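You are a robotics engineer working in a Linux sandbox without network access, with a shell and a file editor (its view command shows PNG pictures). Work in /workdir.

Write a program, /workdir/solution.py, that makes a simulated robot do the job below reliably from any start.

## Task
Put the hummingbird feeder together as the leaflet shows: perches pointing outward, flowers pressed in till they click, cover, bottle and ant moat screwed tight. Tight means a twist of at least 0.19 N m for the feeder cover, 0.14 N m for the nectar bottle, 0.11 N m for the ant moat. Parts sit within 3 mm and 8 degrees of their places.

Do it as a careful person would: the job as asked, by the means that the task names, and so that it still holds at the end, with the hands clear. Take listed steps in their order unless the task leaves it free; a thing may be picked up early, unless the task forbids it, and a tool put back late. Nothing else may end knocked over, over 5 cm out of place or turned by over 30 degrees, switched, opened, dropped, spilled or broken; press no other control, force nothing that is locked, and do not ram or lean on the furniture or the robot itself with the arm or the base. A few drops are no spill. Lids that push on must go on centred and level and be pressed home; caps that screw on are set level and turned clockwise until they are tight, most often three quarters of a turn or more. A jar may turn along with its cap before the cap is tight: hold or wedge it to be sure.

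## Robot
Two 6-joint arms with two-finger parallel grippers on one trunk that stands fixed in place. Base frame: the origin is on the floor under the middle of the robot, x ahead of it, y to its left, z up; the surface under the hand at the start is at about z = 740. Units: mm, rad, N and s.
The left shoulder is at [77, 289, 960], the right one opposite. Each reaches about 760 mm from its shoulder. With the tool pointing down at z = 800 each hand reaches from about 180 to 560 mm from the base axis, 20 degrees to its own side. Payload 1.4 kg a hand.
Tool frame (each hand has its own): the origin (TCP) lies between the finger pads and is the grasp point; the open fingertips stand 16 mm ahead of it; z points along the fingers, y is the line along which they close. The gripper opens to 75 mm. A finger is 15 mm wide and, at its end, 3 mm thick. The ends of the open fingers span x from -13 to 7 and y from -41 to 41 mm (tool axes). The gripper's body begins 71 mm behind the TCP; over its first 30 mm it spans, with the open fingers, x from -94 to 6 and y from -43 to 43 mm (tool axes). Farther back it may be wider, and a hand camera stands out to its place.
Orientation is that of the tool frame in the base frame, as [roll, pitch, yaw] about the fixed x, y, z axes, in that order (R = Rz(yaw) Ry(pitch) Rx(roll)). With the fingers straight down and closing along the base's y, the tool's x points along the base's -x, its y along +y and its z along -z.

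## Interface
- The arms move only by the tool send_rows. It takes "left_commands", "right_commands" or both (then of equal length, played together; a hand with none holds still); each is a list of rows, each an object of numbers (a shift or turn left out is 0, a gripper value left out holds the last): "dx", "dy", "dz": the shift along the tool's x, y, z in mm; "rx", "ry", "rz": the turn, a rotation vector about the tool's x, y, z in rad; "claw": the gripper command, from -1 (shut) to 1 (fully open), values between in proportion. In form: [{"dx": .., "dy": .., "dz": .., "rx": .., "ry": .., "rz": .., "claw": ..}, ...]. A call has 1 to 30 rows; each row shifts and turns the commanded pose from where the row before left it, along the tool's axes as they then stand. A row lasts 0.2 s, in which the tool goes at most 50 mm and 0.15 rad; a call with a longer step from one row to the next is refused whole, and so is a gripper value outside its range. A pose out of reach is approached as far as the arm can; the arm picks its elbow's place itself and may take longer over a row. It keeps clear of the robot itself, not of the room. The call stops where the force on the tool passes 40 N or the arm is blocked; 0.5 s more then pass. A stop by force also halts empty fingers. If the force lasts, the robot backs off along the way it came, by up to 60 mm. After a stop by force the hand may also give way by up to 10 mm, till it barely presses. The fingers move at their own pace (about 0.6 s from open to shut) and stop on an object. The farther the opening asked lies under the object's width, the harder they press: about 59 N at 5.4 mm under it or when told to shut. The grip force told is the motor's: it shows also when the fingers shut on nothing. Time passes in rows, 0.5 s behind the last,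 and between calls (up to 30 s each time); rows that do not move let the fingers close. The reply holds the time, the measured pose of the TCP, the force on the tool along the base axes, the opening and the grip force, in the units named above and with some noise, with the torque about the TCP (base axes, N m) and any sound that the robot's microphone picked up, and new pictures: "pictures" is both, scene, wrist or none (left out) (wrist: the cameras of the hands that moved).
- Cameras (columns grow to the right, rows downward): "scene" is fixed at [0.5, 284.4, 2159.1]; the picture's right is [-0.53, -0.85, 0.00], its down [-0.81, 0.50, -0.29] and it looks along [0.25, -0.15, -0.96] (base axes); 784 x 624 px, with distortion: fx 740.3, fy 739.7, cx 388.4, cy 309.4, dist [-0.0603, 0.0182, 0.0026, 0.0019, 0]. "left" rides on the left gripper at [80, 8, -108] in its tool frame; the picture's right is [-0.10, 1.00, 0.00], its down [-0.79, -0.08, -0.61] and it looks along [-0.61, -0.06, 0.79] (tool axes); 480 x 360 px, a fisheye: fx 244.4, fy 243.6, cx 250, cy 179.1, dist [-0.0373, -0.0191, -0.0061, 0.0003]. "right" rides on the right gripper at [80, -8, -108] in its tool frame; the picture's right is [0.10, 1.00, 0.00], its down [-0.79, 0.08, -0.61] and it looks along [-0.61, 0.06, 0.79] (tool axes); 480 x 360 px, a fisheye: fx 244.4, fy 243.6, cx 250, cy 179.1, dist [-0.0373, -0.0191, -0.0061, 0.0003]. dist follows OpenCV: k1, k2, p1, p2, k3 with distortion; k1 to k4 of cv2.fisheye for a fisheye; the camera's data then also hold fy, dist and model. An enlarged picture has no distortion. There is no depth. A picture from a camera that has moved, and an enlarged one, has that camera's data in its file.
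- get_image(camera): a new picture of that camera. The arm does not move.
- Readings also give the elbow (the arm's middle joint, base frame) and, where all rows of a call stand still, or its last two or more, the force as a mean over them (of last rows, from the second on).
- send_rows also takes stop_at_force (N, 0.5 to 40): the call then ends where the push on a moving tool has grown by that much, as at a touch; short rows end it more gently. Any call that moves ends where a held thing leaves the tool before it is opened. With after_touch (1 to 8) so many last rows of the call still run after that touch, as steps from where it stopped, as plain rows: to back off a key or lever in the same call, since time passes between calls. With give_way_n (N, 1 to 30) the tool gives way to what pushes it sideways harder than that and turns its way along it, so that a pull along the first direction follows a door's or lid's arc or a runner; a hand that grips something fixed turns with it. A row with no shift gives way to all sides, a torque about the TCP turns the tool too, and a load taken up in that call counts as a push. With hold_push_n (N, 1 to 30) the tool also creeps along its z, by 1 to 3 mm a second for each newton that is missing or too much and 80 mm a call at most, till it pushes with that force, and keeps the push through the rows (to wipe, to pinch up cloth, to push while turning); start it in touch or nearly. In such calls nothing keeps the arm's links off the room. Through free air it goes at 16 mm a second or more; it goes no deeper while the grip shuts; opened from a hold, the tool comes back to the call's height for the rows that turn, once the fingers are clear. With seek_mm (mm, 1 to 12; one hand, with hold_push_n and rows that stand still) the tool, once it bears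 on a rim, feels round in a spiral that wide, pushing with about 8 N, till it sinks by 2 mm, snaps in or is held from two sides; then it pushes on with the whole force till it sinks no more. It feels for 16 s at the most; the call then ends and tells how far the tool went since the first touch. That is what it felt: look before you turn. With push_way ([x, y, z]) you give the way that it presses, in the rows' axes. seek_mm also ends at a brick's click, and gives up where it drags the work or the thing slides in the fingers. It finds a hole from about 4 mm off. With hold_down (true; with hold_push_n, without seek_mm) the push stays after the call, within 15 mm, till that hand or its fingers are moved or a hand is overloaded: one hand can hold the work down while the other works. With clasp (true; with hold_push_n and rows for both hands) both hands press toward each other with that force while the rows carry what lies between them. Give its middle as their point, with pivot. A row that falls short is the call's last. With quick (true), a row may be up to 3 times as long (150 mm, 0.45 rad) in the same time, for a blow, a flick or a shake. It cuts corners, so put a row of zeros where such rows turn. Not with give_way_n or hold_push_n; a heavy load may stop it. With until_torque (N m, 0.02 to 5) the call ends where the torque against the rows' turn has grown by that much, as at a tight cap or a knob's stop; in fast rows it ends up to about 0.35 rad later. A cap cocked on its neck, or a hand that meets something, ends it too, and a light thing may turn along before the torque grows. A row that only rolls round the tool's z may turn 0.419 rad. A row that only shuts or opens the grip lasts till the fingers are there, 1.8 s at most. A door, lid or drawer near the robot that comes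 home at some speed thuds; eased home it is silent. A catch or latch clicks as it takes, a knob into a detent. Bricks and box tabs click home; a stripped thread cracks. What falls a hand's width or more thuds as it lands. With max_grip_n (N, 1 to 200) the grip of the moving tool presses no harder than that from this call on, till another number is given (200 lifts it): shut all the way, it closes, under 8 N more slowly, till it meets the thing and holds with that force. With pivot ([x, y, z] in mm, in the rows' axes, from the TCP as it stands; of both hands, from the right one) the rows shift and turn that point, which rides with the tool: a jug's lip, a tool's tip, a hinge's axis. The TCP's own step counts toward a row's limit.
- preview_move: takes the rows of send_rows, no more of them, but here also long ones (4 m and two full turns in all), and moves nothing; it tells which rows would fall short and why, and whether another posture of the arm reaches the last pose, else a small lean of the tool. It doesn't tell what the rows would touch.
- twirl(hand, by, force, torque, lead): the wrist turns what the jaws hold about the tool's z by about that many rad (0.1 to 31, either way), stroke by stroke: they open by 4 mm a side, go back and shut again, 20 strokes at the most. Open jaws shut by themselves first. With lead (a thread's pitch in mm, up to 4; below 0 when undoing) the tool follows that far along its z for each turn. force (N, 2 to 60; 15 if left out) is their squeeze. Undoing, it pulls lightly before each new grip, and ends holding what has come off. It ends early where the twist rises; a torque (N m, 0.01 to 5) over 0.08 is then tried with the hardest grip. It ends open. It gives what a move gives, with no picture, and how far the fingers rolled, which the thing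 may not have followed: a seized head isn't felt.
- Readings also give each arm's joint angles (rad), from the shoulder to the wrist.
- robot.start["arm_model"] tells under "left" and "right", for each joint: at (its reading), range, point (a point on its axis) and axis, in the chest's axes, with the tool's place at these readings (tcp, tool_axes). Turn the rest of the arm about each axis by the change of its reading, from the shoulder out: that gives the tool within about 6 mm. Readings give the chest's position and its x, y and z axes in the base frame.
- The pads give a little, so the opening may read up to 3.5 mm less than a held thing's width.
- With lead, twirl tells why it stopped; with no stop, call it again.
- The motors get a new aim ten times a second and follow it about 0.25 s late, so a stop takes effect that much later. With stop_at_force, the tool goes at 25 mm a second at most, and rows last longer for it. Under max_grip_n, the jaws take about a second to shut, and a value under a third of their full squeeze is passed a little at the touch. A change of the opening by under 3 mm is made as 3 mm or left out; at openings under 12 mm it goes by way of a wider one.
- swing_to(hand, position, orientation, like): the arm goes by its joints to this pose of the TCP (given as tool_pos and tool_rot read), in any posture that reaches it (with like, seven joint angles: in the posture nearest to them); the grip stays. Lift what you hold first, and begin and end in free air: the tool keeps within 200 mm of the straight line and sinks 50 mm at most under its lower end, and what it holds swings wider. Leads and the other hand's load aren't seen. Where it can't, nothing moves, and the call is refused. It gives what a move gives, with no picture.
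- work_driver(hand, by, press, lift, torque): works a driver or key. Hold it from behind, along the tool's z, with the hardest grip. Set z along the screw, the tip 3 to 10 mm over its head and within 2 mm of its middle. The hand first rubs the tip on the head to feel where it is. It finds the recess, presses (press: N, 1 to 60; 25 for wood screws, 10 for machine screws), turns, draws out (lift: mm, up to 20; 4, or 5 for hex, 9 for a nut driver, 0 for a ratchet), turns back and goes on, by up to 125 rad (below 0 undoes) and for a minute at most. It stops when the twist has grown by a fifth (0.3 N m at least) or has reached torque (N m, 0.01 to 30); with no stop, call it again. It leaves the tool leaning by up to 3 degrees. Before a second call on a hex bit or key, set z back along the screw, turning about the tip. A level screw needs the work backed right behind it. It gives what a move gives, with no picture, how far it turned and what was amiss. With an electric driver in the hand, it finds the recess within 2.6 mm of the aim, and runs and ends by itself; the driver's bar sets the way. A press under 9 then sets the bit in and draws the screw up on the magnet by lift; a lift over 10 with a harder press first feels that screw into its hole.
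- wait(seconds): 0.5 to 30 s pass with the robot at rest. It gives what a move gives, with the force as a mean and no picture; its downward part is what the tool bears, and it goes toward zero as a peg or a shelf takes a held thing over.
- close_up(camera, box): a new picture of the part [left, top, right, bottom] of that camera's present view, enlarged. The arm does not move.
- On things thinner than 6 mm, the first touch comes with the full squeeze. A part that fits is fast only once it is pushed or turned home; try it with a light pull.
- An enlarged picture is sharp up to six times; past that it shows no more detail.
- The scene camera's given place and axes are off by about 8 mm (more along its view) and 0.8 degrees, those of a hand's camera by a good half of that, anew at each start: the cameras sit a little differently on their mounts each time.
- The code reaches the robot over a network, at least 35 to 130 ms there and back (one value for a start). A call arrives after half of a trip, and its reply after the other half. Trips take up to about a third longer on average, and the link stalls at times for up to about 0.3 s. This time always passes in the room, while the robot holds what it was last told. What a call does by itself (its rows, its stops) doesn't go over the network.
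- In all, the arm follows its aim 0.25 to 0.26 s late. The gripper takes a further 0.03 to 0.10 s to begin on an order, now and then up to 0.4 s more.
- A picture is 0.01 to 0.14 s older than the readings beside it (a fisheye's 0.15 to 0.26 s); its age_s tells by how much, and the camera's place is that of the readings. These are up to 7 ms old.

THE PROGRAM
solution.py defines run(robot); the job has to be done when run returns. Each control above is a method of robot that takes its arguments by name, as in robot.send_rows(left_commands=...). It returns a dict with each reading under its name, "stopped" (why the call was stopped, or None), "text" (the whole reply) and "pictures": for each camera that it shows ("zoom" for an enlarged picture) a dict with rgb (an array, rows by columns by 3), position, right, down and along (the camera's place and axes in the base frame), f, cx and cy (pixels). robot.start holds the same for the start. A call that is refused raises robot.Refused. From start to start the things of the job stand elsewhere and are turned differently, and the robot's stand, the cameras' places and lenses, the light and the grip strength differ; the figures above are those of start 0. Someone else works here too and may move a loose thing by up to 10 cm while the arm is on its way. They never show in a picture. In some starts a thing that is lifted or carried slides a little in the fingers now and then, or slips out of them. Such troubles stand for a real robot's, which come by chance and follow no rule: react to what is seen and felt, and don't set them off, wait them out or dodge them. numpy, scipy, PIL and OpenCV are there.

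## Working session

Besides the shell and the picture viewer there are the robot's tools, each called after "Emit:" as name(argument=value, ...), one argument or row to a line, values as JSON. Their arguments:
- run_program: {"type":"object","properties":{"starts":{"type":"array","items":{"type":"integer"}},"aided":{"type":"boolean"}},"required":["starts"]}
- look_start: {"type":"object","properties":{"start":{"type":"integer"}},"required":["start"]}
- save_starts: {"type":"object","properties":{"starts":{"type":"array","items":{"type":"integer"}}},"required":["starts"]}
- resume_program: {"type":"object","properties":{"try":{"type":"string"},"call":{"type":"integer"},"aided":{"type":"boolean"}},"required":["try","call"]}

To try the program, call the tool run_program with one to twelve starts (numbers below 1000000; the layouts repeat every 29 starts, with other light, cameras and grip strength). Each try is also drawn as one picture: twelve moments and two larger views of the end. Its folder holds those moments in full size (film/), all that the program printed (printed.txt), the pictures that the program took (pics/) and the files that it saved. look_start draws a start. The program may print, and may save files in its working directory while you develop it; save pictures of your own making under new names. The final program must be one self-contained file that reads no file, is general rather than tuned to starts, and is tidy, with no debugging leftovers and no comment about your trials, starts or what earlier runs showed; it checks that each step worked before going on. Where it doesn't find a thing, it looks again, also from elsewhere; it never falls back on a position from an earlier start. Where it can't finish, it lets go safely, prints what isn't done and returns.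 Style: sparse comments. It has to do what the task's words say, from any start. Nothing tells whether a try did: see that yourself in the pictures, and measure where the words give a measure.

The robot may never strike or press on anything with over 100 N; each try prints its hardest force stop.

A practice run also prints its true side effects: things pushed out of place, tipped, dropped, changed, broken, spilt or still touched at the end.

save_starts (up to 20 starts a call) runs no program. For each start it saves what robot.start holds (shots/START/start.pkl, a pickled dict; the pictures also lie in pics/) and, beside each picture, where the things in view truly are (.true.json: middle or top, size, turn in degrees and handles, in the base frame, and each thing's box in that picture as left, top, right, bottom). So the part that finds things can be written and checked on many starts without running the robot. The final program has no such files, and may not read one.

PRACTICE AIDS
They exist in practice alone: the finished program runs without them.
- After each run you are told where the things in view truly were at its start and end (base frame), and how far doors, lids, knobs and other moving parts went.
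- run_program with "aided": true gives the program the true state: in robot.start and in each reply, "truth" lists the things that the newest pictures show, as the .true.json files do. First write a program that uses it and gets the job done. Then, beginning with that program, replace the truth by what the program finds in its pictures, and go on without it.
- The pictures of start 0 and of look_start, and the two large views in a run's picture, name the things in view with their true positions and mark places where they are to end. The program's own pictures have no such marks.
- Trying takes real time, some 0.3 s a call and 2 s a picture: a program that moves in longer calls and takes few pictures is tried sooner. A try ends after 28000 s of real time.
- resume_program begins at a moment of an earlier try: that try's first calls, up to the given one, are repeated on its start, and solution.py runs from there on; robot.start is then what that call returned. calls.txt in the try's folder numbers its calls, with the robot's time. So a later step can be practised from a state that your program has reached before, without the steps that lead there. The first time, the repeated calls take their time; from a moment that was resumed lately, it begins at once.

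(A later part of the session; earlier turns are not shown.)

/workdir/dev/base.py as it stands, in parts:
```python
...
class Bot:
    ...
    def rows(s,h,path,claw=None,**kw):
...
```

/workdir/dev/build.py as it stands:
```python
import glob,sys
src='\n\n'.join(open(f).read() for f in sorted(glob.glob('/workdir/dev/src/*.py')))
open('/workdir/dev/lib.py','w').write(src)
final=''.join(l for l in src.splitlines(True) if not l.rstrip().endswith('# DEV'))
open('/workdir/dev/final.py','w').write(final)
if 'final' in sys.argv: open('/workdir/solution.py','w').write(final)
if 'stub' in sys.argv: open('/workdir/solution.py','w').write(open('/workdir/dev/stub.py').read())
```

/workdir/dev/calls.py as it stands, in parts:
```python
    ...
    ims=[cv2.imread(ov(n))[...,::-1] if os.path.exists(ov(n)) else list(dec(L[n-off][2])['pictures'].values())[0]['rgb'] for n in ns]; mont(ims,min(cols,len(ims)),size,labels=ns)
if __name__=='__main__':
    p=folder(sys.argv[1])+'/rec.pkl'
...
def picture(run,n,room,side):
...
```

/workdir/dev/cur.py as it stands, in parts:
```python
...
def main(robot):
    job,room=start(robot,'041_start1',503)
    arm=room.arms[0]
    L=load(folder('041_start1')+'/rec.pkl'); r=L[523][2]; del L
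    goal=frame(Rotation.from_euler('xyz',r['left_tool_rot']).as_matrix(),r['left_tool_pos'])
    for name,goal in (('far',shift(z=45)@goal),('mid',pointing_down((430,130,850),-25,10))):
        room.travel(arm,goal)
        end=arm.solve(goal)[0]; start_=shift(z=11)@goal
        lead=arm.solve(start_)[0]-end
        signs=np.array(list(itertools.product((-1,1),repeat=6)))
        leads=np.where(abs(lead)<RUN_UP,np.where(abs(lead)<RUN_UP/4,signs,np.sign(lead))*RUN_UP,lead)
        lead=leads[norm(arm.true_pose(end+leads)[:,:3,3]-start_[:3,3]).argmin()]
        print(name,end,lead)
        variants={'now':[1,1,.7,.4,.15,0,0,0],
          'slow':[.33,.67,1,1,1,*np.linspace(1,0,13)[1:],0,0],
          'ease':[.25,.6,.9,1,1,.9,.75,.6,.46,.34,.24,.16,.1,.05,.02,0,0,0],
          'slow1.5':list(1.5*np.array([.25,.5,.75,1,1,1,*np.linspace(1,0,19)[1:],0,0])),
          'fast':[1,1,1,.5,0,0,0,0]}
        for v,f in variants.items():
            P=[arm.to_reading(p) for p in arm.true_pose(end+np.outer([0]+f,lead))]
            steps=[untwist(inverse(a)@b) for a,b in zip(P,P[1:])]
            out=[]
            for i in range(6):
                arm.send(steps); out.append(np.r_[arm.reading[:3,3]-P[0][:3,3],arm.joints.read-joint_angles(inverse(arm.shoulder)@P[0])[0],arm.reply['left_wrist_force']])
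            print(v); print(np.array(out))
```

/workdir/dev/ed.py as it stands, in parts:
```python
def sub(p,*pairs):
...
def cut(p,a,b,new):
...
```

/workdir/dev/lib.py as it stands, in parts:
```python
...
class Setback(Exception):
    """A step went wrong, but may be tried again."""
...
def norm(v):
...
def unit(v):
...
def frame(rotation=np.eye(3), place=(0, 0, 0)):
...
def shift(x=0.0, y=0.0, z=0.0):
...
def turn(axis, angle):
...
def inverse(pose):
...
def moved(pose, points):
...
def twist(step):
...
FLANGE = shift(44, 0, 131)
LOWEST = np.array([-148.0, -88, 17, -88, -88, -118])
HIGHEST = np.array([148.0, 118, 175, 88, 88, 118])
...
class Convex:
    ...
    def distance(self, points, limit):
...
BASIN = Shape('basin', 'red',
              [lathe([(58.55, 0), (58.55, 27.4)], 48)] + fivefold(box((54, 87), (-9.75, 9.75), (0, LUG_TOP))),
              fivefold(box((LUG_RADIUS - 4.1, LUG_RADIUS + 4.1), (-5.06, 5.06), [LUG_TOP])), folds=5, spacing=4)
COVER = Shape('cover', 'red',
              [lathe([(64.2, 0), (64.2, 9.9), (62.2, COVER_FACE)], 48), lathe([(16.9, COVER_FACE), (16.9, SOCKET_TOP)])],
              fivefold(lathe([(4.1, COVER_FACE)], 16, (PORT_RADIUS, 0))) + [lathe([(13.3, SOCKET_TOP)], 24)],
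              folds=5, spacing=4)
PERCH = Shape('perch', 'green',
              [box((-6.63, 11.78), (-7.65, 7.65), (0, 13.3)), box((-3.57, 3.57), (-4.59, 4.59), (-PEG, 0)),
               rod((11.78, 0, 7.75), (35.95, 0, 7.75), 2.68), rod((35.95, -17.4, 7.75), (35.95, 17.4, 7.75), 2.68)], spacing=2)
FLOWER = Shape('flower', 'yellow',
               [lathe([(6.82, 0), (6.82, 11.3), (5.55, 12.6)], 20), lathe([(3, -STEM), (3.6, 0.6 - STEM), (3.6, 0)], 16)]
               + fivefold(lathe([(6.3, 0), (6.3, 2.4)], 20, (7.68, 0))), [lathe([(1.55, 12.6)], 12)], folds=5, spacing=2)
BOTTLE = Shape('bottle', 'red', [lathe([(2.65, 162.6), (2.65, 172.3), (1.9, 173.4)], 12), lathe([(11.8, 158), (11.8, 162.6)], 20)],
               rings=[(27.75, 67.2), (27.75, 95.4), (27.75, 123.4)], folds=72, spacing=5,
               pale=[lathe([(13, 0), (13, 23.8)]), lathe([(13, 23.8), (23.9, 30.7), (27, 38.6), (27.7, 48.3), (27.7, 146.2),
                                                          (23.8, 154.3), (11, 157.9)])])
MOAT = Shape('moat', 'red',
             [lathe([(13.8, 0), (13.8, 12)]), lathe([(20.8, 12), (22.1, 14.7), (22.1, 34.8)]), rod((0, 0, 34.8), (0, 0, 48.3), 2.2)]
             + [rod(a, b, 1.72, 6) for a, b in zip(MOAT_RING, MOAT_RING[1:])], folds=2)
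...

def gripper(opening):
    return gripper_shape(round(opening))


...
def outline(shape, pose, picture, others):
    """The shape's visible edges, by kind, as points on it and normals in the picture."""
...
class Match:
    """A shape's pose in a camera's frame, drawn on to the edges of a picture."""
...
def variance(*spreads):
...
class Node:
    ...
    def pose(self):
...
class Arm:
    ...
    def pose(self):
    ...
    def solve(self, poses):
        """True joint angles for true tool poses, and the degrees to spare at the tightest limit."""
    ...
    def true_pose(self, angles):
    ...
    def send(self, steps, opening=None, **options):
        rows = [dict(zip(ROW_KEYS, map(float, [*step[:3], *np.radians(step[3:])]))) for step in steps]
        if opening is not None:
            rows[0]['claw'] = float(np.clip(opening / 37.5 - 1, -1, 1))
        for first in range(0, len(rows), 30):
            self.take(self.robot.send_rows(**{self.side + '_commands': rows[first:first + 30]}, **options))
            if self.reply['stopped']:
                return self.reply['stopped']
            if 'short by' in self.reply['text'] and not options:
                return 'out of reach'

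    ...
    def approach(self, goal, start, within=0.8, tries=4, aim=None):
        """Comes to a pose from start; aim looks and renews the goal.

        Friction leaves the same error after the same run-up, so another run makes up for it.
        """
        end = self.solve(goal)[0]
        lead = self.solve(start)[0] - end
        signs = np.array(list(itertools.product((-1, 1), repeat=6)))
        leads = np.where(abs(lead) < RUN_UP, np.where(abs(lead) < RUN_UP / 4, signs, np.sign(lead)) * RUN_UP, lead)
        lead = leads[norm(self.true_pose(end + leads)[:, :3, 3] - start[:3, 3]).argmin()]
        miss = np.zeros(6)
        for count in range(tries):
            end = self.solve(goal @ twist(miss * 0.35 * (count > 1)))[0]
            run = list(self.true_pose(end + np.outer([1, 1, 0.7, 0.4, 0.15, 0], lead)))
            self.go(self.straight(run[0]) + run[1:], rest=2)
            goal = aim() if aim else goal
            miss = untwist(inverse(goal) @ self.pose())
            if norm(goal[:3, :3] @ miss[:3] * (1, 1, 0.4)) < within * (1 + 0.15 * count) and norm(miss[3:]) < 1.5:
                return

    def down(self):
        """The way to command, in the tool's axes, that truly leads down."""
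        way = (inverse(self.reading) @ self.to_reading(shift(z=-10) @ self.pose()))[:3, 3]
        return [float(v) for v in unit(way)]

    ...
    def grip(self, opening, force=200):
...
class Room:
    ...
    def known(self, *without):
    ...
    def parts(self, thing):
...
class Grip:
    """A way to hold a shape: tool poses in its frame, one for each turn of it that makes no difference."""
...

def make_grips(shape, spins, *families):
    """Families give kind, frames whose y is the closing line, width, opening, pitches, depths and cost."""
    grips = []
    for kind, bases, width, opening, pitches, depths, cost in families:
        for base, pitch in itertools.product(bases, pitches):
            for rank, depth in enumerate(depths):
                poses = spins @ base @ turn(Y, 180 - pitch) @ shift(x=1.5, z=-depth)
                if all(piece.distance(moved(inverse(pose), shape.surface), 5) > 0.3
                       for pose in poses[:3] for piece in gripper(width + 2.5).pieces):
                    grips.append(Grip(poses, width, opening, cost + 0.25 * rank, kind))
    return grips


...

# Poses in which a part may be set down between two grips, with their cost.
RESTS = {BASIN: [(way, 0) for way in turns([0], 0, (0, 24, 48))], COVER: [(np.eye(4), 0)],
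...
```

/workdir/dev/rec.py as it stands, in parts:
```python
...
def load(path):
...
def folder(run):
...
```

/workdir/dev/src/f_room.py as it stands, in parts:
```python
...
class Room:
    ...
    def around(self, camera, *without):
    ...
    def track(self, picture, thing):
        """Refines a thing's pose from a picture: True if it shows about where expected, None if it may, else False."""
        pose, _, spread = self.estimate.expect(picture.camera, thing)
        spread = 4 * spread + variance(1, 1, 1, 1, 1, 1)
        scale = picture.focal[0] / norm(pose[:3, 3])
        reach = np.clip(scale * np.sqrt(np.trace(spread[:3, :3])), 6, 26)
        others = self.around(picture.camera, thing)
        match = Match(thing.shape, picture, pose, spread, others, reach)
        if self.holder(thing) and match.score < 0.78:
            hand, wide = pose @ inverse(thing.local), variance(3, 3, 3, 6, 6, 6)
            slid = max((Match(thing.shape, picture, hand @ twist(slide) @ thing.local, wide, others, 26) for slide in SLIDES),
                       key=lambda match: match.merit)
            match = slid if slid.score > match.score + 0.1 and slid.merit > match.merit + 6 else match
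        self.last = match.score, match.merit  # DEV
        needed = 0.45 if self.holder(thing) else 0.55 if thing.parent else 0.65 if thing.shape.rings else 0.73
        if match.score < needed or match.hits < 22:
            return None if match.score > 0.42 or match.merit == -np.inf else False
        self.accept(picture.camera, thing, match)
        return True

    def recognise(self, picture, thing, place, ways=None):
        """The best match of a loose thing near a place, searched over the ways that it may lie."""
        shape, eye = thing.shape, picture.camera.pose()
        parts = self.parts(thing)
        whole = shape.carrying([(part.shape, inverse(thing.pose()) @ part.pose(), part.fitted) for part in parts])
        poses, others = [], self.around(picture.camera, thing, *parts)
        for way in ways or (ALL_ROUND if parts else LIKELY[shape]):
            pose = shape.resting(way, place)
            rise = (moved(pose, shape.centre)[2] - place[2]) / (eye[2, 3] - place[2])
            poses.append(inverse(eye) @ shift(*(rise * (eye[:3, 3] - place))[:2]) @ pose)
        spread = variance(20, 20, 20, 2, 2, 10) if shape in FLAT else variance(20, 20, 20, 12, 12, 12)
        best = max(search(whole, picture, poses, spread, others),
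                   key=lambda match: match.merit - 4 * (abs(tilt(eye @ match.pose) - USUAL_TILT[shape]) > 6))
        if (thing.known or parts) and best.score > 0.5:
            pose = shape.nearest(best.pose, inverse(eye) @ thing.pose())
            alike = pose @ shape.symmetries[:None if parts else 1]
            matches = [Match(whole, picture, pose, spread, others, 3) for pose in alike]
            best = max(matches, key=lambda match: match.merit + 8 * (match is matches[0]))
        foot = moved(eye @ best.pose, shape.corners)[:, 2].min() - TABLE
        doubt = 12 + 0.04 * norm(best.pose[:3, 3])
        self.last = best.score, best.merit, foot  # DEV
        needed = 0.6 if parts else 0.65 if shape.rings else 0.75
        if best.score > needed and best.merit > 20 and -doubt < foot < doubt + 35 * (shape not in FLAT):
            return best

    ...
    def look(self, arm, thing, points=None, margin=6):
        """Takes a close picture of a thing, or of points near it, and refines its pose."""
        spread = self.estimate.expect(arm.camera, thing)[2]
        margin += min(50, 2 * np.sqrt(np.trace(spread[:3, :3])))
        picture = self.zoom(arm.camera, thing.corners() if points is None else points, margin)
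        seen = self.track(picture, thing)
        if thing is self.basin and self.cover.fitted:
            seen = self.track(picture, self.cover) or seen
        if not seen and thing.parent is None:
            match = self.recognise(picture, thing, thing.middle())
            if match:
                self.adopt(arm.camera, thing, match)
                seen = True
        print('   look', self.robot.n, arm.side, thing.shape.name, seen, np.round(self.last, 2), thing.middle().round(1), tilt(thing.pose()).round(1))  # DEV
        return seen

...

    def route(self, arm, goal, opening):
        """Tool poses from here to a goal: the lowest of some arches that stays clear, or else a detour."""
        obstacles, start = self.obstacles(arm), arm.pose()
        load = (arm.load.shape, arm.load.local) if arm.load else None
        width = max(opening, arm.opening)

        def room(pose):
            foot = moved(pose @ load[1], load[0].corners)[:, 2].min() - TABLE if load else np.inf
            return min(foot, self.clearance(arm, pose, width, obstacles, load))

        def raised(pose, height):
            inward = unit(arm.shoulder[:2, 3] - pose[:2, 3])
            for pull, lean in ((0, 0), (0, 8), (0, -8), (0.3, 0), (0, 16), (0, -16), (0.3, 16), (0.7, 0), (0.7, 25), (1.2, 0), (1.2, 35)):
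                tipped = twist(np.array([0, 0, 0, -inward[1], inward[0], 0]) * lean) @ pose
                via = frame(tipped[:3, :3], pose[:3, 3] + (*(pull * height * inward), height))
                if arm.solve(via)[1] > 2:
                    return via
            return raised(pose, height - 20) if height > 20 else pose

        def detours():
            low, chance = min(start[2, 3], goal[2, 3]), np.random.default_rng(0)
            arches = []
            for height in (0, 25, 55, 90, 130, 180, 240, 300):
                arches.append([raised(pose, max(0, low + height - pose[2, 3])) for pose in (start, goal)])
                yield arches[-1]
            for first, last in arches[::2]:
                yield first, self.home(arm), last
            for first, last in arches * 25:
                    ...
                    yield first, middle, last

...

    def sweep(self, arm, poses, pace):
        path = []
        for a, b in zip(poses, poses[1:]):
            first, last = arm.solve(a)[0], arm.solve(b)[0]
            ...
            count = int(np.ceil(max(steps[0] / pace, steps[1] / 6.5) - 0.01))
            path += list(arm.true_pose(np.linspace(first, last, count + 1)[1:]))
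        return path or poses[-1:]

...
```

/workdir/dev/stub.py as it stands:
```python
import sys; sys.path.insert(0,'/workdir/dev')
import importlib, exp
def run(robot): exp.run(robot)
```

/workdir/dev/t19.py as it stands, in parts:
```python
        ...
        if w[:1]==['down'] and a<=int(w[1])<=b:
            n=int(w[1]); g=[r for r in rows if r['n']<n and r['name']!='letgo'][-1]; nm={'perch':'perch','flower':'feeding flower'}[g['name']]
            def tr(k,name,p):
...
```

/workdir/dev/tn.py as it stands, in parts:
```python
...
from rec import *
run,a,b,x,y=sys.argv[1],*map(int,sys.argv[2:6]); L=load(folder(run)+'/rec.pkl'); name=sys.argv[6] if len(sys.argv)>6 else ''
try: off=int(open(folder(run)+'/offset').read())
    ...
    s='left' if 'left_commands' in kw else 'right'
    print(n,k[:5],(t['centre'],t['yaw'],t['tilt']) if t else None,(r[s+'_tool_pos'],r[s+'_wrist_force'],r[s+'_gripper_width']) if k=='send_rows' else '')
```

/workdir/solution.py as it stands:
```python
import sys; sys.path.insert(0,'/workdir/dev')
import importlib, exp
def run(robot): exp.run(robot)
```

```bash
cd /workdir/dev; export OMP_NUM_THREADS=1; cat > ev.py <<'EOF'
# events from the truth: things that jump while no hand is near; slips in the hand
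import sys,numpy as np,glob
from rec import *
def events(run):
    L=load(folder(run)+'/rec.pkl'); known={}; out=[]
    try: off=int(open(folder(run)+'/offset').read())
    except Exception: off=0
    hands=None
    for n,(k,kw,r) in enumerate(L):
        T=r.get('truth') or []
        new=np.array([r[s+'_tool_pos'] for s in('left','right')]) if 'left_tool_pos' in r else hands
        for name in {t['name'] for t in T}:
            now=[np.array(t['centre']) for t in T if t['name']==name]; old=known.get(name)
            total=5 if name in('perch','feeding flower') else 1
            if len(now)<total and old is not None:
                continue
            if old is not None and len(old)==len(now):
                from scipy.optimize import linear_sum_assignment as lsa
                D=np.linalg.norm(np.array(old)[:,None]-np.array(now),axis=2)
                for i,j in zip(*lsa(D**.5)):
                    dh=min(np.linalg.norm(new-now[j],axis=1).min(),np.linalg.norm(hands-old[i],axis=1).min())
                    held=max(np.linalg.norm(new-now[j],axis=1).min(),np.linalg.norm(hands-old[i],axis=1).min())<45
                    if D[i,j]>12 and not held: out.append(f"{n+off}:{name.split()[-1]} {old[i].astype(int).tolist()}>{now[j].astype(int).tolist()} d{D[i,j]:.0f} hand{dh:.0f}".replace(', ',','))
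            known[name]=now
        hands=new
    return out
if __name__=='__main__':
    for run in sys.argv[1:]:
        E=events(run); seen={}
        for e in E: seen.setdefault(e.split(':')[0],[]).append(e)
        print(run); print('\n'.join('  '+v[0]+(f' +{len(v)-1}' if len(v)>1 else '') for v in seen.values()))
EOF
python ev.py 041_start1 041_start16 041_start17 041_start3 040_start1 040_start3
```

```text
041_start1
  106:basin [540,-45,754]>[538,-46,771] d17 hand77
  108:basin [538,-46,771]>[370,-128,778] d187 hand72
  110:basin [370,-128,778]>[366,-123,760] d19 hand72
  698:flower [368,414,750]>[394,386,750] d38 hand16
041_start16
  61:basin [455,30,754]>[454,30,771] d17 hand86
  63:basin [454,30,771]>[432,-116,773] d148 hand85
  384:perch [364,-85,757]>[378,-81,757] d15 hand95 +4
  387:perch [408,-183,757]>[426,-173,757] d21 hand79 +3
  401:perch [381,-70,757]>[341,-81,757] d41 hand93 +3
  831:perch [346,-107,757]>[352,-120,757] d14 hand105 +2
  834:perch [351,-120,757]>[343,-108,757] d14 hand102 +9
041_start17
  62:bottle [430,-330,774]>[475,-351,768] d50 hand106
  65:bottle [477,-352,768]>[448,-337,768] d33 hand104
  68:bottle [448,-337,768]>[372,-302,768] d84 hand119
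  69:bottle [372,-302,768]>[-397,-323,40] d1059 hand180
  79:basin [545,100,754]>[541,102,772] d19 hand75
  81:basin [541,102,772]>[398,-119,779] d263 hand75
  83:basin [398,-119,779]>[398,-121,758] d21 hand75
  89:cover [554,-280,756]>[625,-274,756] d71 hand112
  201:perch [324,-147,757]>[361,-65,757] d90 hand94
  270:perch [500,-169,757]>[408,-232,757] d112 hand99 +1
  311:perch [363,-64,757]>[416,-53,757] d54 hand94 +2
  403:perch [423,-56,757]>[402,-40,757] d26 hand91 +3
  414:perch [401,-35,757]>[444,-52,757] d46 hand93 +3
  684:perch [506,-147,757]>[513,-157,757] d12 hand115 +2
  845:perch [516,-163,757]>[523,-173,757] d12 hand80 +9
  846:perch [523,-173,757]>[530,-184,757] d13 hand80 +5
  847:perch [530,-184,757]>[537,-194,757] d12 hand81 +9
  851:perch [535,-194,757]>[515,-152,757] d47 hand74 +9
  853:perch [515,-152,757]>[504,-122,757] d32 hand74 +8
041_start3
  85:basin [545,1,754]>[542,1,771] d17 hand79
  87:basin [542,1,771]>[372,53,775] d178 hand71
  89:basin [372,53,775]>[371,48,762] d14 hand70
  159:perch [366,279,746]>[369,294,746] d15 hand114 +1
  161:perch [369,294,746]>[370,309,746] d15 hand114 +2
  211:perch [466,45,746]>[469,30,746] d15 hand107
040_start1
  108:basin [540,-44,754]>[538,-45,771] d17 hand77
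  110:basin [538,-45,771]>[370,-124,778] d186 hand72
  112:basin [370,-124,778]>[366,-118,759] d20 hand72
040_start3
  83:basin [545,1,754]>[543,2,769] d15 hand78
  85:basin [543,2,769]>[361,63,774] d192 hand71
  87:basin [361,63,774]>[362,58,762] d13 hand69
  150:perch [366,279,746]>[371,290,746] d12 hand116 +1
  152:perch [366,233,746]>[412,253,746] d50 hand86 +1
```

```bash
cd /workdir/dev; export OMP_NUM_THREADS=1; python calls.py 041_start16 381 392 | cut -c1-150; python tn.py 041_start16 380 391 430 -120 cover | cut -c1-50;  ./seg 041_start16 380 392 120; python tn.py 041_start16 876 878 596 287 flower; python tr.py 041_start16 board 870 878;  ./seg 041_start2 407 413 120; python tn.py 041_start2 408 411 400 300 flower | cut -c1-50; ./seg 041_start1 832 852 120 | grep -v True
```

```text
381 send_ r 25 [  23.4   16.8   -4.1  -15.     8.5 -126.4]  > [ 431.9 -127.2  808.4] F [ 0.4 -0.1  4.9] M [ 0.1   0.03 -0.03] w 55.9 0.0  stops so far
382 send_ r 4 [ 2.  -7.5  3.4  1.2 -0.3 -0.8]  > [ 439.9 -123.8  806.8] F [-6.8 -3.3  9.8] M [ 0.2  -0.15 -0.02] w 55.9 0.0  stops so far: 1, the hard
383 close_up right
384 send_ r 8 [ 1.9 -9.6 15.   0.  -0.9 -0.3]  > [ 452.6 -117.3  803.7] F [-4.7 -2.5 26.6] M [ 0.55 -0.28  0.21] w 55.5 0.1  stops so far: 1, the hard
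385 send_ r 8 [-3.5  3.5 11.4 -0.3 -1.5  1.1]  > [ 449.5 -120.   796.6] F [-5.7 -2.  36.9] M [ 0.74 -0.47  0.25] w 55.5 0.1  stops so far: 1, the hard
386 send_ r 8 [-2.  -0.5  2.9  0.2 -0.6  0.1]  > [ 448.7 -118.6  796.5] F [-6.3 -3.1 38.2] M [ 0.77 -0.53  0.23] w 55.1 0.1  stops so far: 1, the hard
387 send_ r 1 [0. 0. 0. 0. 0. 0.] {'max_grip_n': 200} > [ 458.9 -110.9  792.7] F [-1.2 -0.1 26.5] M [-0.07  0.33 -0.16] w 7.4 54.5  stops so far: 1, t
388 send_ r 1 [0. 0. 0. 0. 0. 0.] {'max_grip_n': 200} > [ 460.7 -109.3  791.2] F [4.  2.5 2.5] M [-0.03  0.12 -0.08] w 31.1 0.0 stopped in row 1 (righ
389 send_ r 6 [ -1.1  -1.6 -40.4   0.1   0.    0. ]  > [ 457.1 -111.9  828. ] F [ 0.1 -0.2 -3.5] M [ 0.03 -0.04 -0.01] w 16.3 0.1  stops so far: 2, th
390 send_ r 4 [-2.9 11.9 22.4 -2.4 -0.8 -0.1]  > [ 447.2 -117.4  809.5] F [ 0.5 -0.8  1.1] M [-0.02  0.05  0.03] w 56.2 0.0  stops so far: 2, the hard
391 close_up right
392 send_ r 6 [ -1.3  -1.5 -40.4   0.1   0.    0. ]  > [ 446.3 -117.3  846. ] F [ 0.2  0.7 -3.5] M [ 0.02 -0.02 -0.01] w 56.2 0.0  stops so far: 2, th
380 close ([442.0, -122.0, 776.0], -11.0, 0) 
381 send_ ([442.0, -122.0, 776.0], -11.0, 0) ([431
382 send_ ([449.0, -117.0, 776.0], -11.0, 0) ([439
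383 close ([449.0, -117.0, 776.0], -11.0, 0) 
384 send_ ([464.0, -111.0, 776.0], -9.0, 0) ([452.
385 send_ ([464.0, -111.0, 776.0], -9.0, 0) ([449.
386 send_ ([464.0, -111.0, 776.0], -9.0, 0) ([448.
387 send_ ([474.0, -97.0, 776.0], 3.0, 0) ([458.9,
388 send_ ([471.0, -90.0, 776.0], 2.0, 0) ([460.7,
389 send_ ([468.0, -95.0, 776.0], 2.0, 0) ([457.1,
390 send_ ([468.0, -95.0, 776.0], 2.0, 0) ([447.2,
391 close ([468.0, -95.0, 776.0], 2.0, 0) 
 look 380 right perch True [ 5.2 0. 0.77 23.36] [531.7 -99.3 756.6] 0.2
 check perch [-0.13 0.29 0.93 0.13 -0.27 0.25]
CHECKPOINT 380 None
 look 383 right basin True [ 11.89 0. 0.82 125.9 ] [ 458.8 -115.3 753.6] 0.0
 gripped 387 cover 7.4 36 [-1.2, -0.1, 26.5]
SETBACK 387 the grip on the cover failed
 look 391 right basin True [10.34 0. 0.62 32.31] [477.9 -93.5 753.7] 0.0
SETBACK 391 the feeder was moved
site [ 428.74 -106.06] [472.73 -95.37]
876 send_ ([603.0, 257.0, 750.0], 43.0, 38) ([598.8, 286.3, 756.2], [-1.0, -0.4, 1.6], 0.0)
877 send_ ([606.0, 248.0, 750.0], 42.0, 39) ([600.2, 285.8, 755.9], [0.6, 0.6, 1.7], 35.9)
878 send_ ([606.0, 248.0, 750.0], 42.0, 39) ([589.1, 279.0, 787.3], [9.6, -0.3, -1.7], 35.9)
870 [(508.0, 340.0, 750.0, -87.0, 0)]
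 look 407 right perch True [ 4.95 0. 0.91 37.68] [243.5 154.7 756.6] 0.5
 check perch [-0.23 -0.47 -0.09 0.1 1.09 0.73]
CHECKPOINT 407 None
 plan 407 flower [('left', 'main', 3, 0, ([280., 120., 792.]))]
 look 411 left flower False [ 0. -13.75 15.67] [328.7 232.5 750.5] 3.4
SETBACK 411 the flower is not where it was
 plan 412 flower [('left', 'main', 4, 0, ([280., 120., 792.]))]
408 send_ ([315.0, 244.0, 750.0], 2.0, 0) ([271.2,
409 send_ ([315.0, 244.0, 750.0], 2.0, 0) ([271.2,
410 send_ ([299.0, 333.0, 750.0], -65.0, 180) ([30
411 close ([299.0, 333.0, 750.0], -65.0, 180) 
SETBACK 832 the flower did not go in
 plan 833 flower [('left', 'main', 59, 12, ([318., 90., 772.])), ('right', 'main', 26, 20, ([ 398., -174., 793.]))]
 plan 840 flower [('right', 'main', 37, 0, ([ 396., -170., 791.]))]
 plan 844 flower [('left', 'petals', 46, 40, ([313., 93., 764.])), ('left', 'main', 30, 30, ([ 390., -167., 791.]))]
 look 848 left flower False [ 0.75 31.95 -2.33] [318.4 87.8 750.9] 146.2
SETBACK 848 the flower is not where it was
```

```bash
cd /workdir/dev; export OMP_NUM_THREADS=1; ./seg 041_start1 881 890 150 | grep -v "^ *File\|^ *\^" | head -12; python calls.py 041_start1 882 887 | cut -c1-200;  python - <<'EOF'
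from rec import *
for run,n in (('041_start1',709),('041_start2',906)):
    L=load(folder(run)+'/rec.pkl'); print(L[n][2]['text'][:700]); print(len([v for k,v in L[n][1].items() if 'commands' in k][0]))
EOF
python calls.py 041_start1 p 360 883 885 887
```

```text
 look 881 right flower True [ 1.52 0. 0.95 81.6 ] [ 398.9 -182.1 774.9] 0.6
 check flower [-0.21 -0.01 0.64 0.1 0.1 -0.57]
CHECKPOINT 881 None
 plan 881 bottle [('right', 'main', 42, 50, ([ 385., -142., 879.]))]
 look 883 right bottle True [ 0. 0. 0.91 33.82] [ 693.5 -304.8 767.4] 89.6
 plan 883 bottle [('right', 'main', 43, 40, ([ 355., -396., 769.])), ('right', 'main', 40, 50, ([ 385., -144., 876.]))]
 look 885 right bottle True [ 1.67 0. 0.89 26.68] [ 693.8 -305. 767.4] 89.7
r/dev/lib.py", line 1489, in sight
 if self.room.look(arm, thing, *focus) is False:
 ~~~~~~~~~~~~~~^^^^^^^^^^^^^^^^^^^^
 r=_look(self,arm,thing,*a,**k); p=Room.pic; im=None
 match = self.recognise(picture, thing, thing.middle())
882 send_ r 15 [-207.2  156.    67.7  -13.2  -57.4    7.5]  > [ 670.1 -277.9  821.5] F [1.6 0.  2. ] M [0.02 0.1  0.12] w 74.9 0.0  
883 close_up right
884 send_ r 4 [ 4.2 -0.3  8.4  1.8 -1.7  0.1]  > [ 677.4 -277.7  814.2] F [-5.2 -1.7  1.2] M [0.01 0.01 0.09] w 74.9 0.1  
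885 close_up right
886 send_ r 9 [ 0.4 -4.9 30.3  1.9  0.5 -1.4]  > [ 687.6 -293.4  790.4] F [-8.1 -0.2  1.7] M [ 0.01 -0.04 -0.05] w 74.9 0.0  
887 close_up right
time_s: 1064.0
left_tool_pos: [247.5, 377.9, 918.8]
left_tool_rot: [3.107, 0.454, -2.836]
left_wrist_force: [1.1, 1.7, 1.7]
left_moment: [0.03, 0.08, -0.03]
left_gripper_width: 28.9
left_finger_force: 0.1
left_joint angles: [-0.375, -0.527, 0.0, 2.473, 0.742, 1.576, -0.063]
left_elbow: [-45.1, 258.9, 1188.0]
left hand out of reach, approached as far as the arm can: row 5 (row 5: the arm would meet the robot's body; short by 6.0 mm and 0.017 rad)
right_tool_pos: [276.6, -473.4, 993.4]
right_tool_rot: [-3.11, 0.206, 2.525]
right_wrist_force: [0.8, -0.5, 0.9]
right_moment: [-0.01, -0.01, 0.01]
right_gripper_width: 28.5
right_finger_force: 0.1
right_joint angles: [-0.656, -0.003, 0.0, 1.761, 1.1
8
time_s: 1581.6
left_tool_pos: [260.9, 473.1, 985.1]
left_tool_rot: [-3.114, 0.157, -2.545]
left_wrist_force: [1.7, 0.3, -1.3]
left_moment: [0.03, -0.06, 0.06]
left_gripper_width: 64.0
left_finger_force: 0.1
left_joint angles: [-0.721, -0.002, 0.0, 1.791, 1.199, 1.524, -0.124]
left_elbow: [75.0, 312.8, 1224.1]
right_tool_pos: [217.3, -459.3, 904.8]
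right_tool_rot: [-3.14, 0.559, 2.365]
right_wrist_force: [2.5, -1.1, 0.8]
right_moment: [-0.06, -0.06, -0.01]
right_gripper_width: 64.0
right_finger_force: 0.0
right_joint angles: [-0.794, -0.522, 0.0, 2.562, 0.545, 1.564, -0.016]
right_elbow: [-18.1, -220.0, 1188.9]
right hand out of reach, approached as far as the arm can: row 15 (row 15: the arm
18
```

View /workdir/pics/m.png

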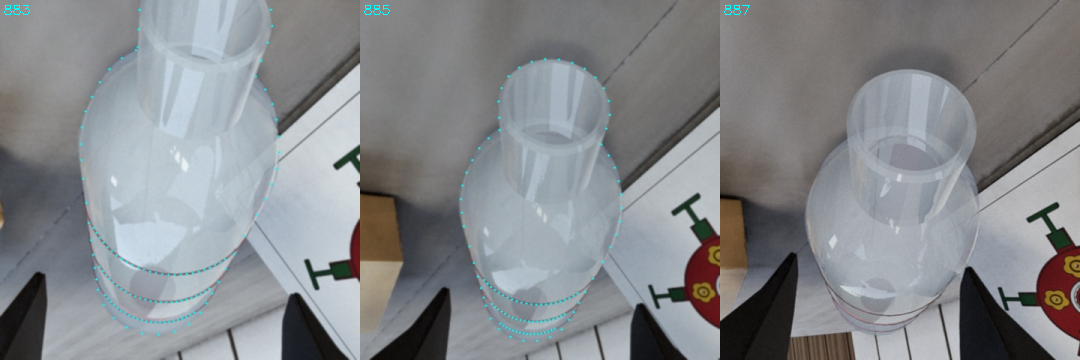

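```bash
cd /workdir/dev; export OMP_NUM_THREADS=1; cat ed.py; cp -r src /tmp/src_041; cat > /tmp/e1.py <<'EOF'
from ed import *
sub('a_geometry',("LOWEST = np.array([-148.0, -88, 17,","LOWEST = np.array([-148.0, -28, 17,"))
sub('b_shapes',('''def gripper(opening):
    return''','''def pad_depth(points):
    """How far points in the tool's frame lie inside the outline of the finger pads."""
    x, z = points[:, 0], points[:, 2]
    return np.minimum(np.minimum(16 - z, 5.7 - x), 0.78 * x - 0.62 * z + 15.4)


def gripper(opening):
    return'''))
sub('e_arm',('''            rows[0]['claw'] =''','''            rows[max(0, len(rows) - 4)]['claw'] ='''),
('''            end = self.solve(goal @ twist(miss * 0.35 * (count > 1)))[0]
''','''            end = self.solve(goal @ twist(miss * (0.5 if norm(miss[:3]) < 2 else 0.1)))[0]
'''),
('''            goal = aim() if aim else goal
''','''            if self.lift() > 14:
                raise Setback(f'the {self.side} hand met something')
            goal = aim() if aim else goal
'''),
('''(1, 1, 0.4)) < within''','''(1, 1, 0.5)) < within'''),
('''    def down(self):''','''    def lift(self):
        """The upward force on the tool."""
        return self.reply[self.side + '_wrist_force'][2]

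    def down(self):'''))
sub('f_room',
('''        others = self.around(picture.camera, thing)
        match = Match(thing.shape, picture, pose, spread, others, reach)
''','''        others = self.around(picture.camera, thing)
        self.last = 'hidden' and 0  # DEV
        if pose[2, 3] < 30 or len(outline(thing.shape, pose, picture, others)[0]) < 22:
            return None
        match = Match(thing.shape, picture, pose, spread, others, reach)
'''),
("return None if match.score > 0.42 or match.merit == -np.inf else False","return None if match.score > 0.42 else False"),
('''        spread = variance(20, 20, 20, 2, 2, 10) if shape''','''        poses = [pose for pose in poses if moved(pose, shape.centre)[2] > 40]
        if not poses:
            return None
        spread = variance(20, 20, 20, 2, 2, 10) if shape'''),
('''            seen = self.track(picture, self.cover) or seen
''','''            seen = max(seen, self.track(picture, self.cover), key=[None, False, True].index)
'''),
('''    def route(self, arm, goal, opening):''','''    def raised(self, arm, pose, height):
        """A pose higher up, leaning or drawn in as far as the arm's reach demands."""
        inward = unit(arm.shoulder[:2, 3] - pose[:2, 3])
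        for pull, lean in ((0, 0), (0, 8), (0, -8), (0.3, 0), (0, 16), (0, -16), (0.3, 16), (0.7, 0), (0.7, 25), (1.2, 0), (1.2, 35)):
            tipped = twist(np.array([0, 0, 0, -inward[1], inward[0], 0]) * lean) @ pose
            via = frame(tipped[:3, :3], pose[:3, 3] + (*(pull * height * inward), height))
            if arm.solve(via)[1] > 2:
                return via
        return self.raised(arm, pose, height - 20) if height > 20 else pose

    def route(self, arm, goal, opening):'''),
("arches.append([raised(pose, max(","arches.append([self.raised(arm, pose, max("),
('''            path += list(arm.true_pose(np.linspace(first, last, count + 1)[1:]))
''','''            if count:
                strides = np.minimum(np.minimum(np.arange(count + 2), np.arange(count + 2)[::-1]), 2) + 1
                path += list(arm.true_pose(first + np.outer(np.cumsum(strides) / strides.sum(), last - first)))
'''),
('''    def sweep(self, arm, poses, pace):
''','''    def sweep(self, arm, poses, pace):
        """Steps through poses by the joints, slowing down at each."""
'''))
cut('f_room','        def raised(pose, height):','        def detours():','')
EOF
python /tmp/e1.py; grep -n "raised" src/f_room.py
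```

```text
def sub(p,*pairs):
    p='/workdir/dev/src/'+p+'.py'; s=open(p).read()
    for a,b in pairs:
        assert s.count(a)==1,(p,a,s.count(a))
        s=s.replace(a,b)
    open(p,'w').write(s)
def cut(p,a,b,new):
    p='/workdir/dev/src/'+p+'.py'; s=open(p).read(); i=s.index(a); j=s.index(b,i) if b else len(s)
    open(p,'w').write(s[:i]+new+s[j:])
296:        def raised(pose, height):
303:            return raised(pose, height - 20) if height > 20 else pose
309:                arches.append([raised(pose, max(0, low + height - pose[2, 3])) for pose in (start, goal)])Traceback (most recent call last):
  File "/tmp/e1.py", line 1, in <module>
    from ed import *
ModuleNotFoundError: No module named 'ed'
```

```bash
cd /workdir/dev; export OMP_NUM_THREADS=1 PYTHONPATH=/workdir/dev; python /tmp/e1.py; grep -n "raised" src/f_room.py; cat > /tmp/e2.py <<'EOF'
from ed import *
cut('g_plan','def make_grips','# Poses in which','''def grip_margin(shape, hold, width):
    """By how much the hand may be off before its pads miss the gripped faces or land on wider parts."""
    points = moved(inverse(hold), shape.surface)
    depth, beyond = pad_depth(points), abs(points[:, 1]) - width / 2
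    if min(piece.distance(points, 5) for piece in gripper(width + 2.5).pieces) < 0.3:
        return 0.0
    bite = min(depth[(abs(beyond) < 1.3) & (side * points[:, 1] > 0)].max(initial=0) for side in (1, -1))
    return min(bite - 1, -depth[(beyond > 1.3) & (beyond < 10)].max(initial=-9))


def make_grips(shape, spins, *families):
    """Families give kind, frames whose y is the closing line, width, opening, pitches, depths and cost.

    Of the depths, the surest is kept, and the shallowest that will do: it leaves most room at the fingertips.
    """
    grips = []
    for kind, bases, width, opening, pitches, depths, cost in families:
        for base, pitch in itertools.product(bases, pitches):
            options = []
            for rank, depth in enumerate(depths):
                holds = [base @ turn(Y, 180 - pitch) @ shift(x=aside, z=-depth) for aside in (1.5, -0.5, 3.5)]
                risks = [1.6 * max(2.4 - grip_margin(shape, hold, width), 0) ** 2 + 0.1 * i for i, hold in enumerate(holds)]
                if min(risks) < 4:
                    options.append(Grip(spins @ holds[np.argmin(risks)], width, opening, cost + 0.2 * rank + min(risks), kind))
            grips += dict.fromkeys(sorted(options, key=lambda grip: grip.cost)[:1] + options[-1:])
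    return grips


def all_grips():
    round_spins, both = turn(Z, np.arange(0, 360, 20)), turn(Z, np.array([0, 180]))
    circle = range(-180, 180, 10)
    return {
        BASIN: make_grips(BASIN, BASIN.symmetries,
                          ('main', shift(77, 0, 9) @ both, 19.5, 40, range(-30, 51, 10), (10, 13), 0)),
        COVER: make_grips(COVER, round_spins, ('main', [shift(z=22)], 34.6, 56, range(-30, 51, 10), (9, 12), 0)),
        PERCH: make_grips(PERCH, np.eye(4)[None],
                          ('main', shift(2.5, 0, 7) @ both, 15.3, 31, circle, (11, 13.5), 0),
                          ('rod', [shift(23, 0, 7.75) @ turn(X, roll) @ end for roll in range(0, 360, 15) for end in both],
                           5.3, 19, (-15, 0, 20, 40), (11,), 1.5),
                          ('ends', shift(2.5, 0, 7.75) @ both @ turn(Z, 90), 18.4, 34, (-70, -55, -40, -28, 28, 40, 55, 70), (19.3,), 3.0),
                          ('peg', shift(0, 0, 0.8) @ turn(X, np.array([-90, 90])), 25, 40, circle, (11,), 2.0)),
        FLOWER: make_grips(FLOWER, round_spins,
                           ('main', [shift(z=8.3)], 13.6, 29, circle, np.arange(10, 17.0), 0),
                           ('petals', [shift(z=1.2)], 26.5, 42, circle, (8, 10, 12), 1.2)),
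        BOTTLE: make_grips(BOTTLE, round_spins,
                           ('main', [shift(z=95)], 55.4, 75, range(-150, 151, 10), (3,), 0),
                           ('main', [shift(z=72), shift(z=120)], 55.4, 75, range(-150, 151, 10), (3,), 0.4),
                           ('neck', [shift(z=11)], 26, 46, range(-150, 151, 10), (8,), 3.0)),
        MOAT: make_grips(MOAT, round_spins, ('main', [shift(z=24.5)], 44.2, 64, circle, (6, 10), 0)),
    }


''')
EOF
python -c "
import lib,collections
G=lib.all_grips(); print({s.name:dict(collections.Counter(g.kind for g in v)) for s,v in G.items()})"
python /tmp/e2.py; python build.py; python - <<'EOF'
from dv import *
import collections,time
t=time.time(); G=all_grips(); print(time.time()-t,{s.name:dict(collections.Counter(g.kind for g in v)) for s,v in G.items()})
for g in G[FLOWER]:
    h=g.poses[0]
    if g.kind=='main': print(round(np.degrees(np.arctan2(h[0,2],-h[2,2]))),moved(inverse(h),(0,0,8.3))[[0,2]],round(grip_margin(FLOWER,h,g.width),1),round(g.cost,1),end=' | ')
for s in G: print(s.name,{k:np.percentile([g.cost for g in G[s] if g.kind==k],[0,50,100]) for k in {g.kind for g in G[s]}})
EOF
```

```text
292:    def raised(self, arm, pose, height):
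300:        return self.raised(arm, pose, height - 20) if height > 20 else pose
316:                arches.append([self.raised(arm, pose, max(0, low + height - pose[2, 3])) for pose in (start, goal)])Traceback (most recent call last):
  File "<string>", line 2, in <module>
    import lib,collections
  File "/workdir/dev/lib.py", line 11, in <module>
    import cv2
ModuleNotFoundError: No module named 'cv2'
Traceback (most recent call last):
  File "<stdin>", line 1, in <module>
  File "/workdir/dev/dv.py", line 1, in <module>
    from lib import *
  File "/workdir/dev/lib.py", line 11, in <module>
    import cv2
ModuleNotFoundError: No module named 'cv2'
```

```bash
cd /workdir/dev; export OMP_NUM_THREADS=1; python - <<'EOF'
from dv import *
import collections,time
t=time.time(); G=all_grips(); print(time.time()-t,{s.name:dict(collections.Counter(g.kind for g in v)) for s,v in G.items()})
for g in G[FLOWER]:
    h=g.poses[0]
    if g.kind=='main': print(round(np.degrees(np.arctan2(h[0,2],-h[2,2]))),moved(inverse(h),(0,0,8.3))[[0,2]],round(grip_margin(FLOWER,h,g.width),1),round(g.cost,1),end=' | ')
for s in G: print(s.name,{k:np.percentile([g.cost for g in G[s] if g.kind==k],[0,50,100]) for k in {g.kind for g in G[s]}})
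EOF
```

```text
1.6465418338775635 {'basin': {'main': 24}, 'cover': {'main': 12}, 'perch': {'main': 116, 'rod': 22, 'peg': 72}, 'flower': {'main': 21, 'petals': 72}, 'bottle': {'main': 65, 'neck': 16}, 'moat': {'main': 72}}
-60 [-3.5 16. ] 1.8 1.9 | -50 [-3.5 15. ] 2.5 1.2 | -50 [-3.5 16. ] 3.1 1.4 | -40 [-3.5 15. ] 2.7 1.2 | -40 [-1.5 16. ] 2.2 1.3 | -30 [-3.5 14. ] 2.2 1.1 | -30 [-1.5 16. ] 2.9 1.2 | -20 [-1.5 14. ] 2.1 1.0 | -20 [-1.5 16. ] 3.2 1.2 | -10 [-1.5 14. ] 2.8 0.8 | -10 [-1.5 16. ] 2.7 1.2 | 0 [-1.5 13. ] 2.9 0.6 | 0 [-1.5 16. ] 2.0 1.5 | 10 [-1.5 14. ] 2.4 0.8 | 10 [-1.5 16. ] 2.7 1.2 | 20 [-1.5 15. ] 2.4 1.0 | 20 [-1.5 16. ] 2.7 1.2 | 30 [ 0.5 16. ] 2.7 1.3 | 40 [ 0.5 16. ] 1.9 1.8 | 50 [ 0.5 16. ] 1.7 2.2 | 60 [ 0.5 16. ] 1.1 4.0 | basin {'main': array([0. , 0.2, 0.3])}
cover {'main': array([0. , 0.2, 0.3])}
perch {'peg': array([2., 2., 2.]), 'main': array([0. , 0.2, 0.3]), 'rod': array([1.5 , 1.76, 5.43])}
flower {'petals': array([1.2, 1.4, 1.6]), 'main': array([0.6 , 1.2 , 4.05])}
bottle {'neck': array([3.  , 3.  , 5.26]), 'main': array([0. , 0.4, 0.4])}
moat {'main': array([0. , 0.1, 0.2])}
```

```bash
cd /workdir/dev; export OMP_NUM_THREADS=1; python - <<'EOF'
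from ed import *
cut('g_plan','def grip_margin','def make_grips','''def grip_margin(shape, hold, width):
    """By how much the hand may be off before its pads miss the gripped faces or land on wider parts."""
    points = moved(inverse(hold), shape.surface)
    depth, wider = pad_depth(points), abs(points[:, 1]) > width / 2 + 1.3
    if min(piece.distance(points, 5) for piece in gripper(width + 2.5).pieces) < 0.3:
        return -np.inf
    near = ~wider & (depth > -3)
    bites = [depth[near & (out > out[near].max() - 0.4)].max() for out in (points[:, 1], -points[:, 1])]
    return min(min(bites) - 1, -depth[wider & (abs(points[:, 1]) < width / 2 + 10)].max(initial=-9))


''')
sub('g_plan',("34.6, 56","36, 56"),("0.2 * rank","0.12 * rank"),("if min(risks) < 4:","if min(risks) < 5:"))
EOF
python build.py; cat > /tmp/g.py <<'EOF'
from dv import *
import collections,time
t=time.time(); G=all_grips(); print(time.time()-t,{s.name:dict(collections.Counter(g.kind for g in v)) for s,v in G.items()})
for g in G[FLOWER]:
    h=g.poses[0]
    if g.kind=='main': print(round(np.degrees(np.arctan2(h[0,2],-h[2,2]))),moved(inverse(h),(0,0,8.3))[[0,2]],round(grip_margin(FLOWER,h,g.width),1),round(g.cost,1),end=' | ')
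for s in G: print(s.name,{k:np.percentile([g.cost for g in G[s] if g.kind==k],[0,50,100]) for k in {g.kind for g in G[s]}})
for p in (-70,-55,-40,-28,28,40,55,70):
    print(p,[round(max(grip_margin(PERCH,shift(2.5, 0, 7.75) @ turn(Z, 90)@turn(Y,180-p)@shift(x=a,z=-d),18.4) for a in(1.5,-.5,3.5)),1) for d in (17,18,19,19.5,20,21)])
EOF
python - < /tmp/g.py
```

```text
1.6151399612426758 {'basin': {'main': 21}, 'cover': {'main': 11}, 'perch': {'main': 114, 'rod': 6, 'ends': 4, 'peg': 72}, 'flower': {'main': 14, 'petals': 72}, 'bottle': {'main': 65, 'neck': 14}, 'moat': {'main': 72}}
-50 [-3.5 16. ] 2.6 0.9 | -40 [-3.5 16. ] 2.7 0.9 | -30 [-1.5 16. ] 2.7 0.7 | -20 [-1.5 15. ] 2.8 0.6 | -20 [-1.5 16. ] 2.5 0.7 | -10 [-1.5 14. ] 2.8 0.5 | -10 [-1.5 16. ] 2.3 0.7 | 0 [-1.5 14. ] 3.9 0.5 | 0 [-1.5 16. ] 2.0 1.0 | 10 [ 0.5 14. ] 2.7 0.6 | 10 [-1.5 16. ] 2.3 0.7 | 20 [-1.5 15. ] 2.4 0.6 | 20 [-1.5 16. ] 2.5 0.7 | 30 [-1.5 16. ] 1.6 1.7 | basin {'main': array([0.  , 0.12, 0.32])}
cover {'main': array([0.  , 0.12, 0.22])}
perch {'peg': array([2., 2., 2.]), 'ends': array([7.99, 7.99, 7.99]), 'main': array([0.  , 0.12, 0.22]), 'rod': array([1.5, 1.5, 1.6])}
flower {'main': array([0.48, 0.72, 1.75]), 'petals': array([1.2 , 1.32, 1.44])}
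bottle {'neck': array([3., 3., 3.]), 'main': array([0. , 0.4, 0.4])}
moat {'main': array([0.  , 0.06, 0.12])}
-70 [-inf, -inf, np.float64(0.3), np.float64(0.8), np.float64(1.3), np.float64(2.3)]
-55 [-inf, -inf, np.float64(0.3), np.float64(0.8), np.float64(1.3), np.float64(2.3)]
-40 [-inf, -inf, np.float64(0.3), np.float64(0.8), np.float64(1.3), np.float64(2.3)]
-28 [-inf, -inf, -inf, np.float64(0.8), np.float64(1.3), np.float64(2.3)]
28 [-inf, -inf, -inf, np.float64(0.8), np.float64(1.3), np.float64(2.3)]
40 [-inf, -inf, np.float64(0.3), np.float64(0.8), np.float64(1.3), np.float64(2.3)]
55 [-inf, -inf, np.float64(0.3), np.float64(0.8), np.float64(1.3), np.float64(2.3)]
70 [-inf, -inf, np.float64(0.3), np.float64(0.8), np.float64(1.3), np.float64(2.3)]
```

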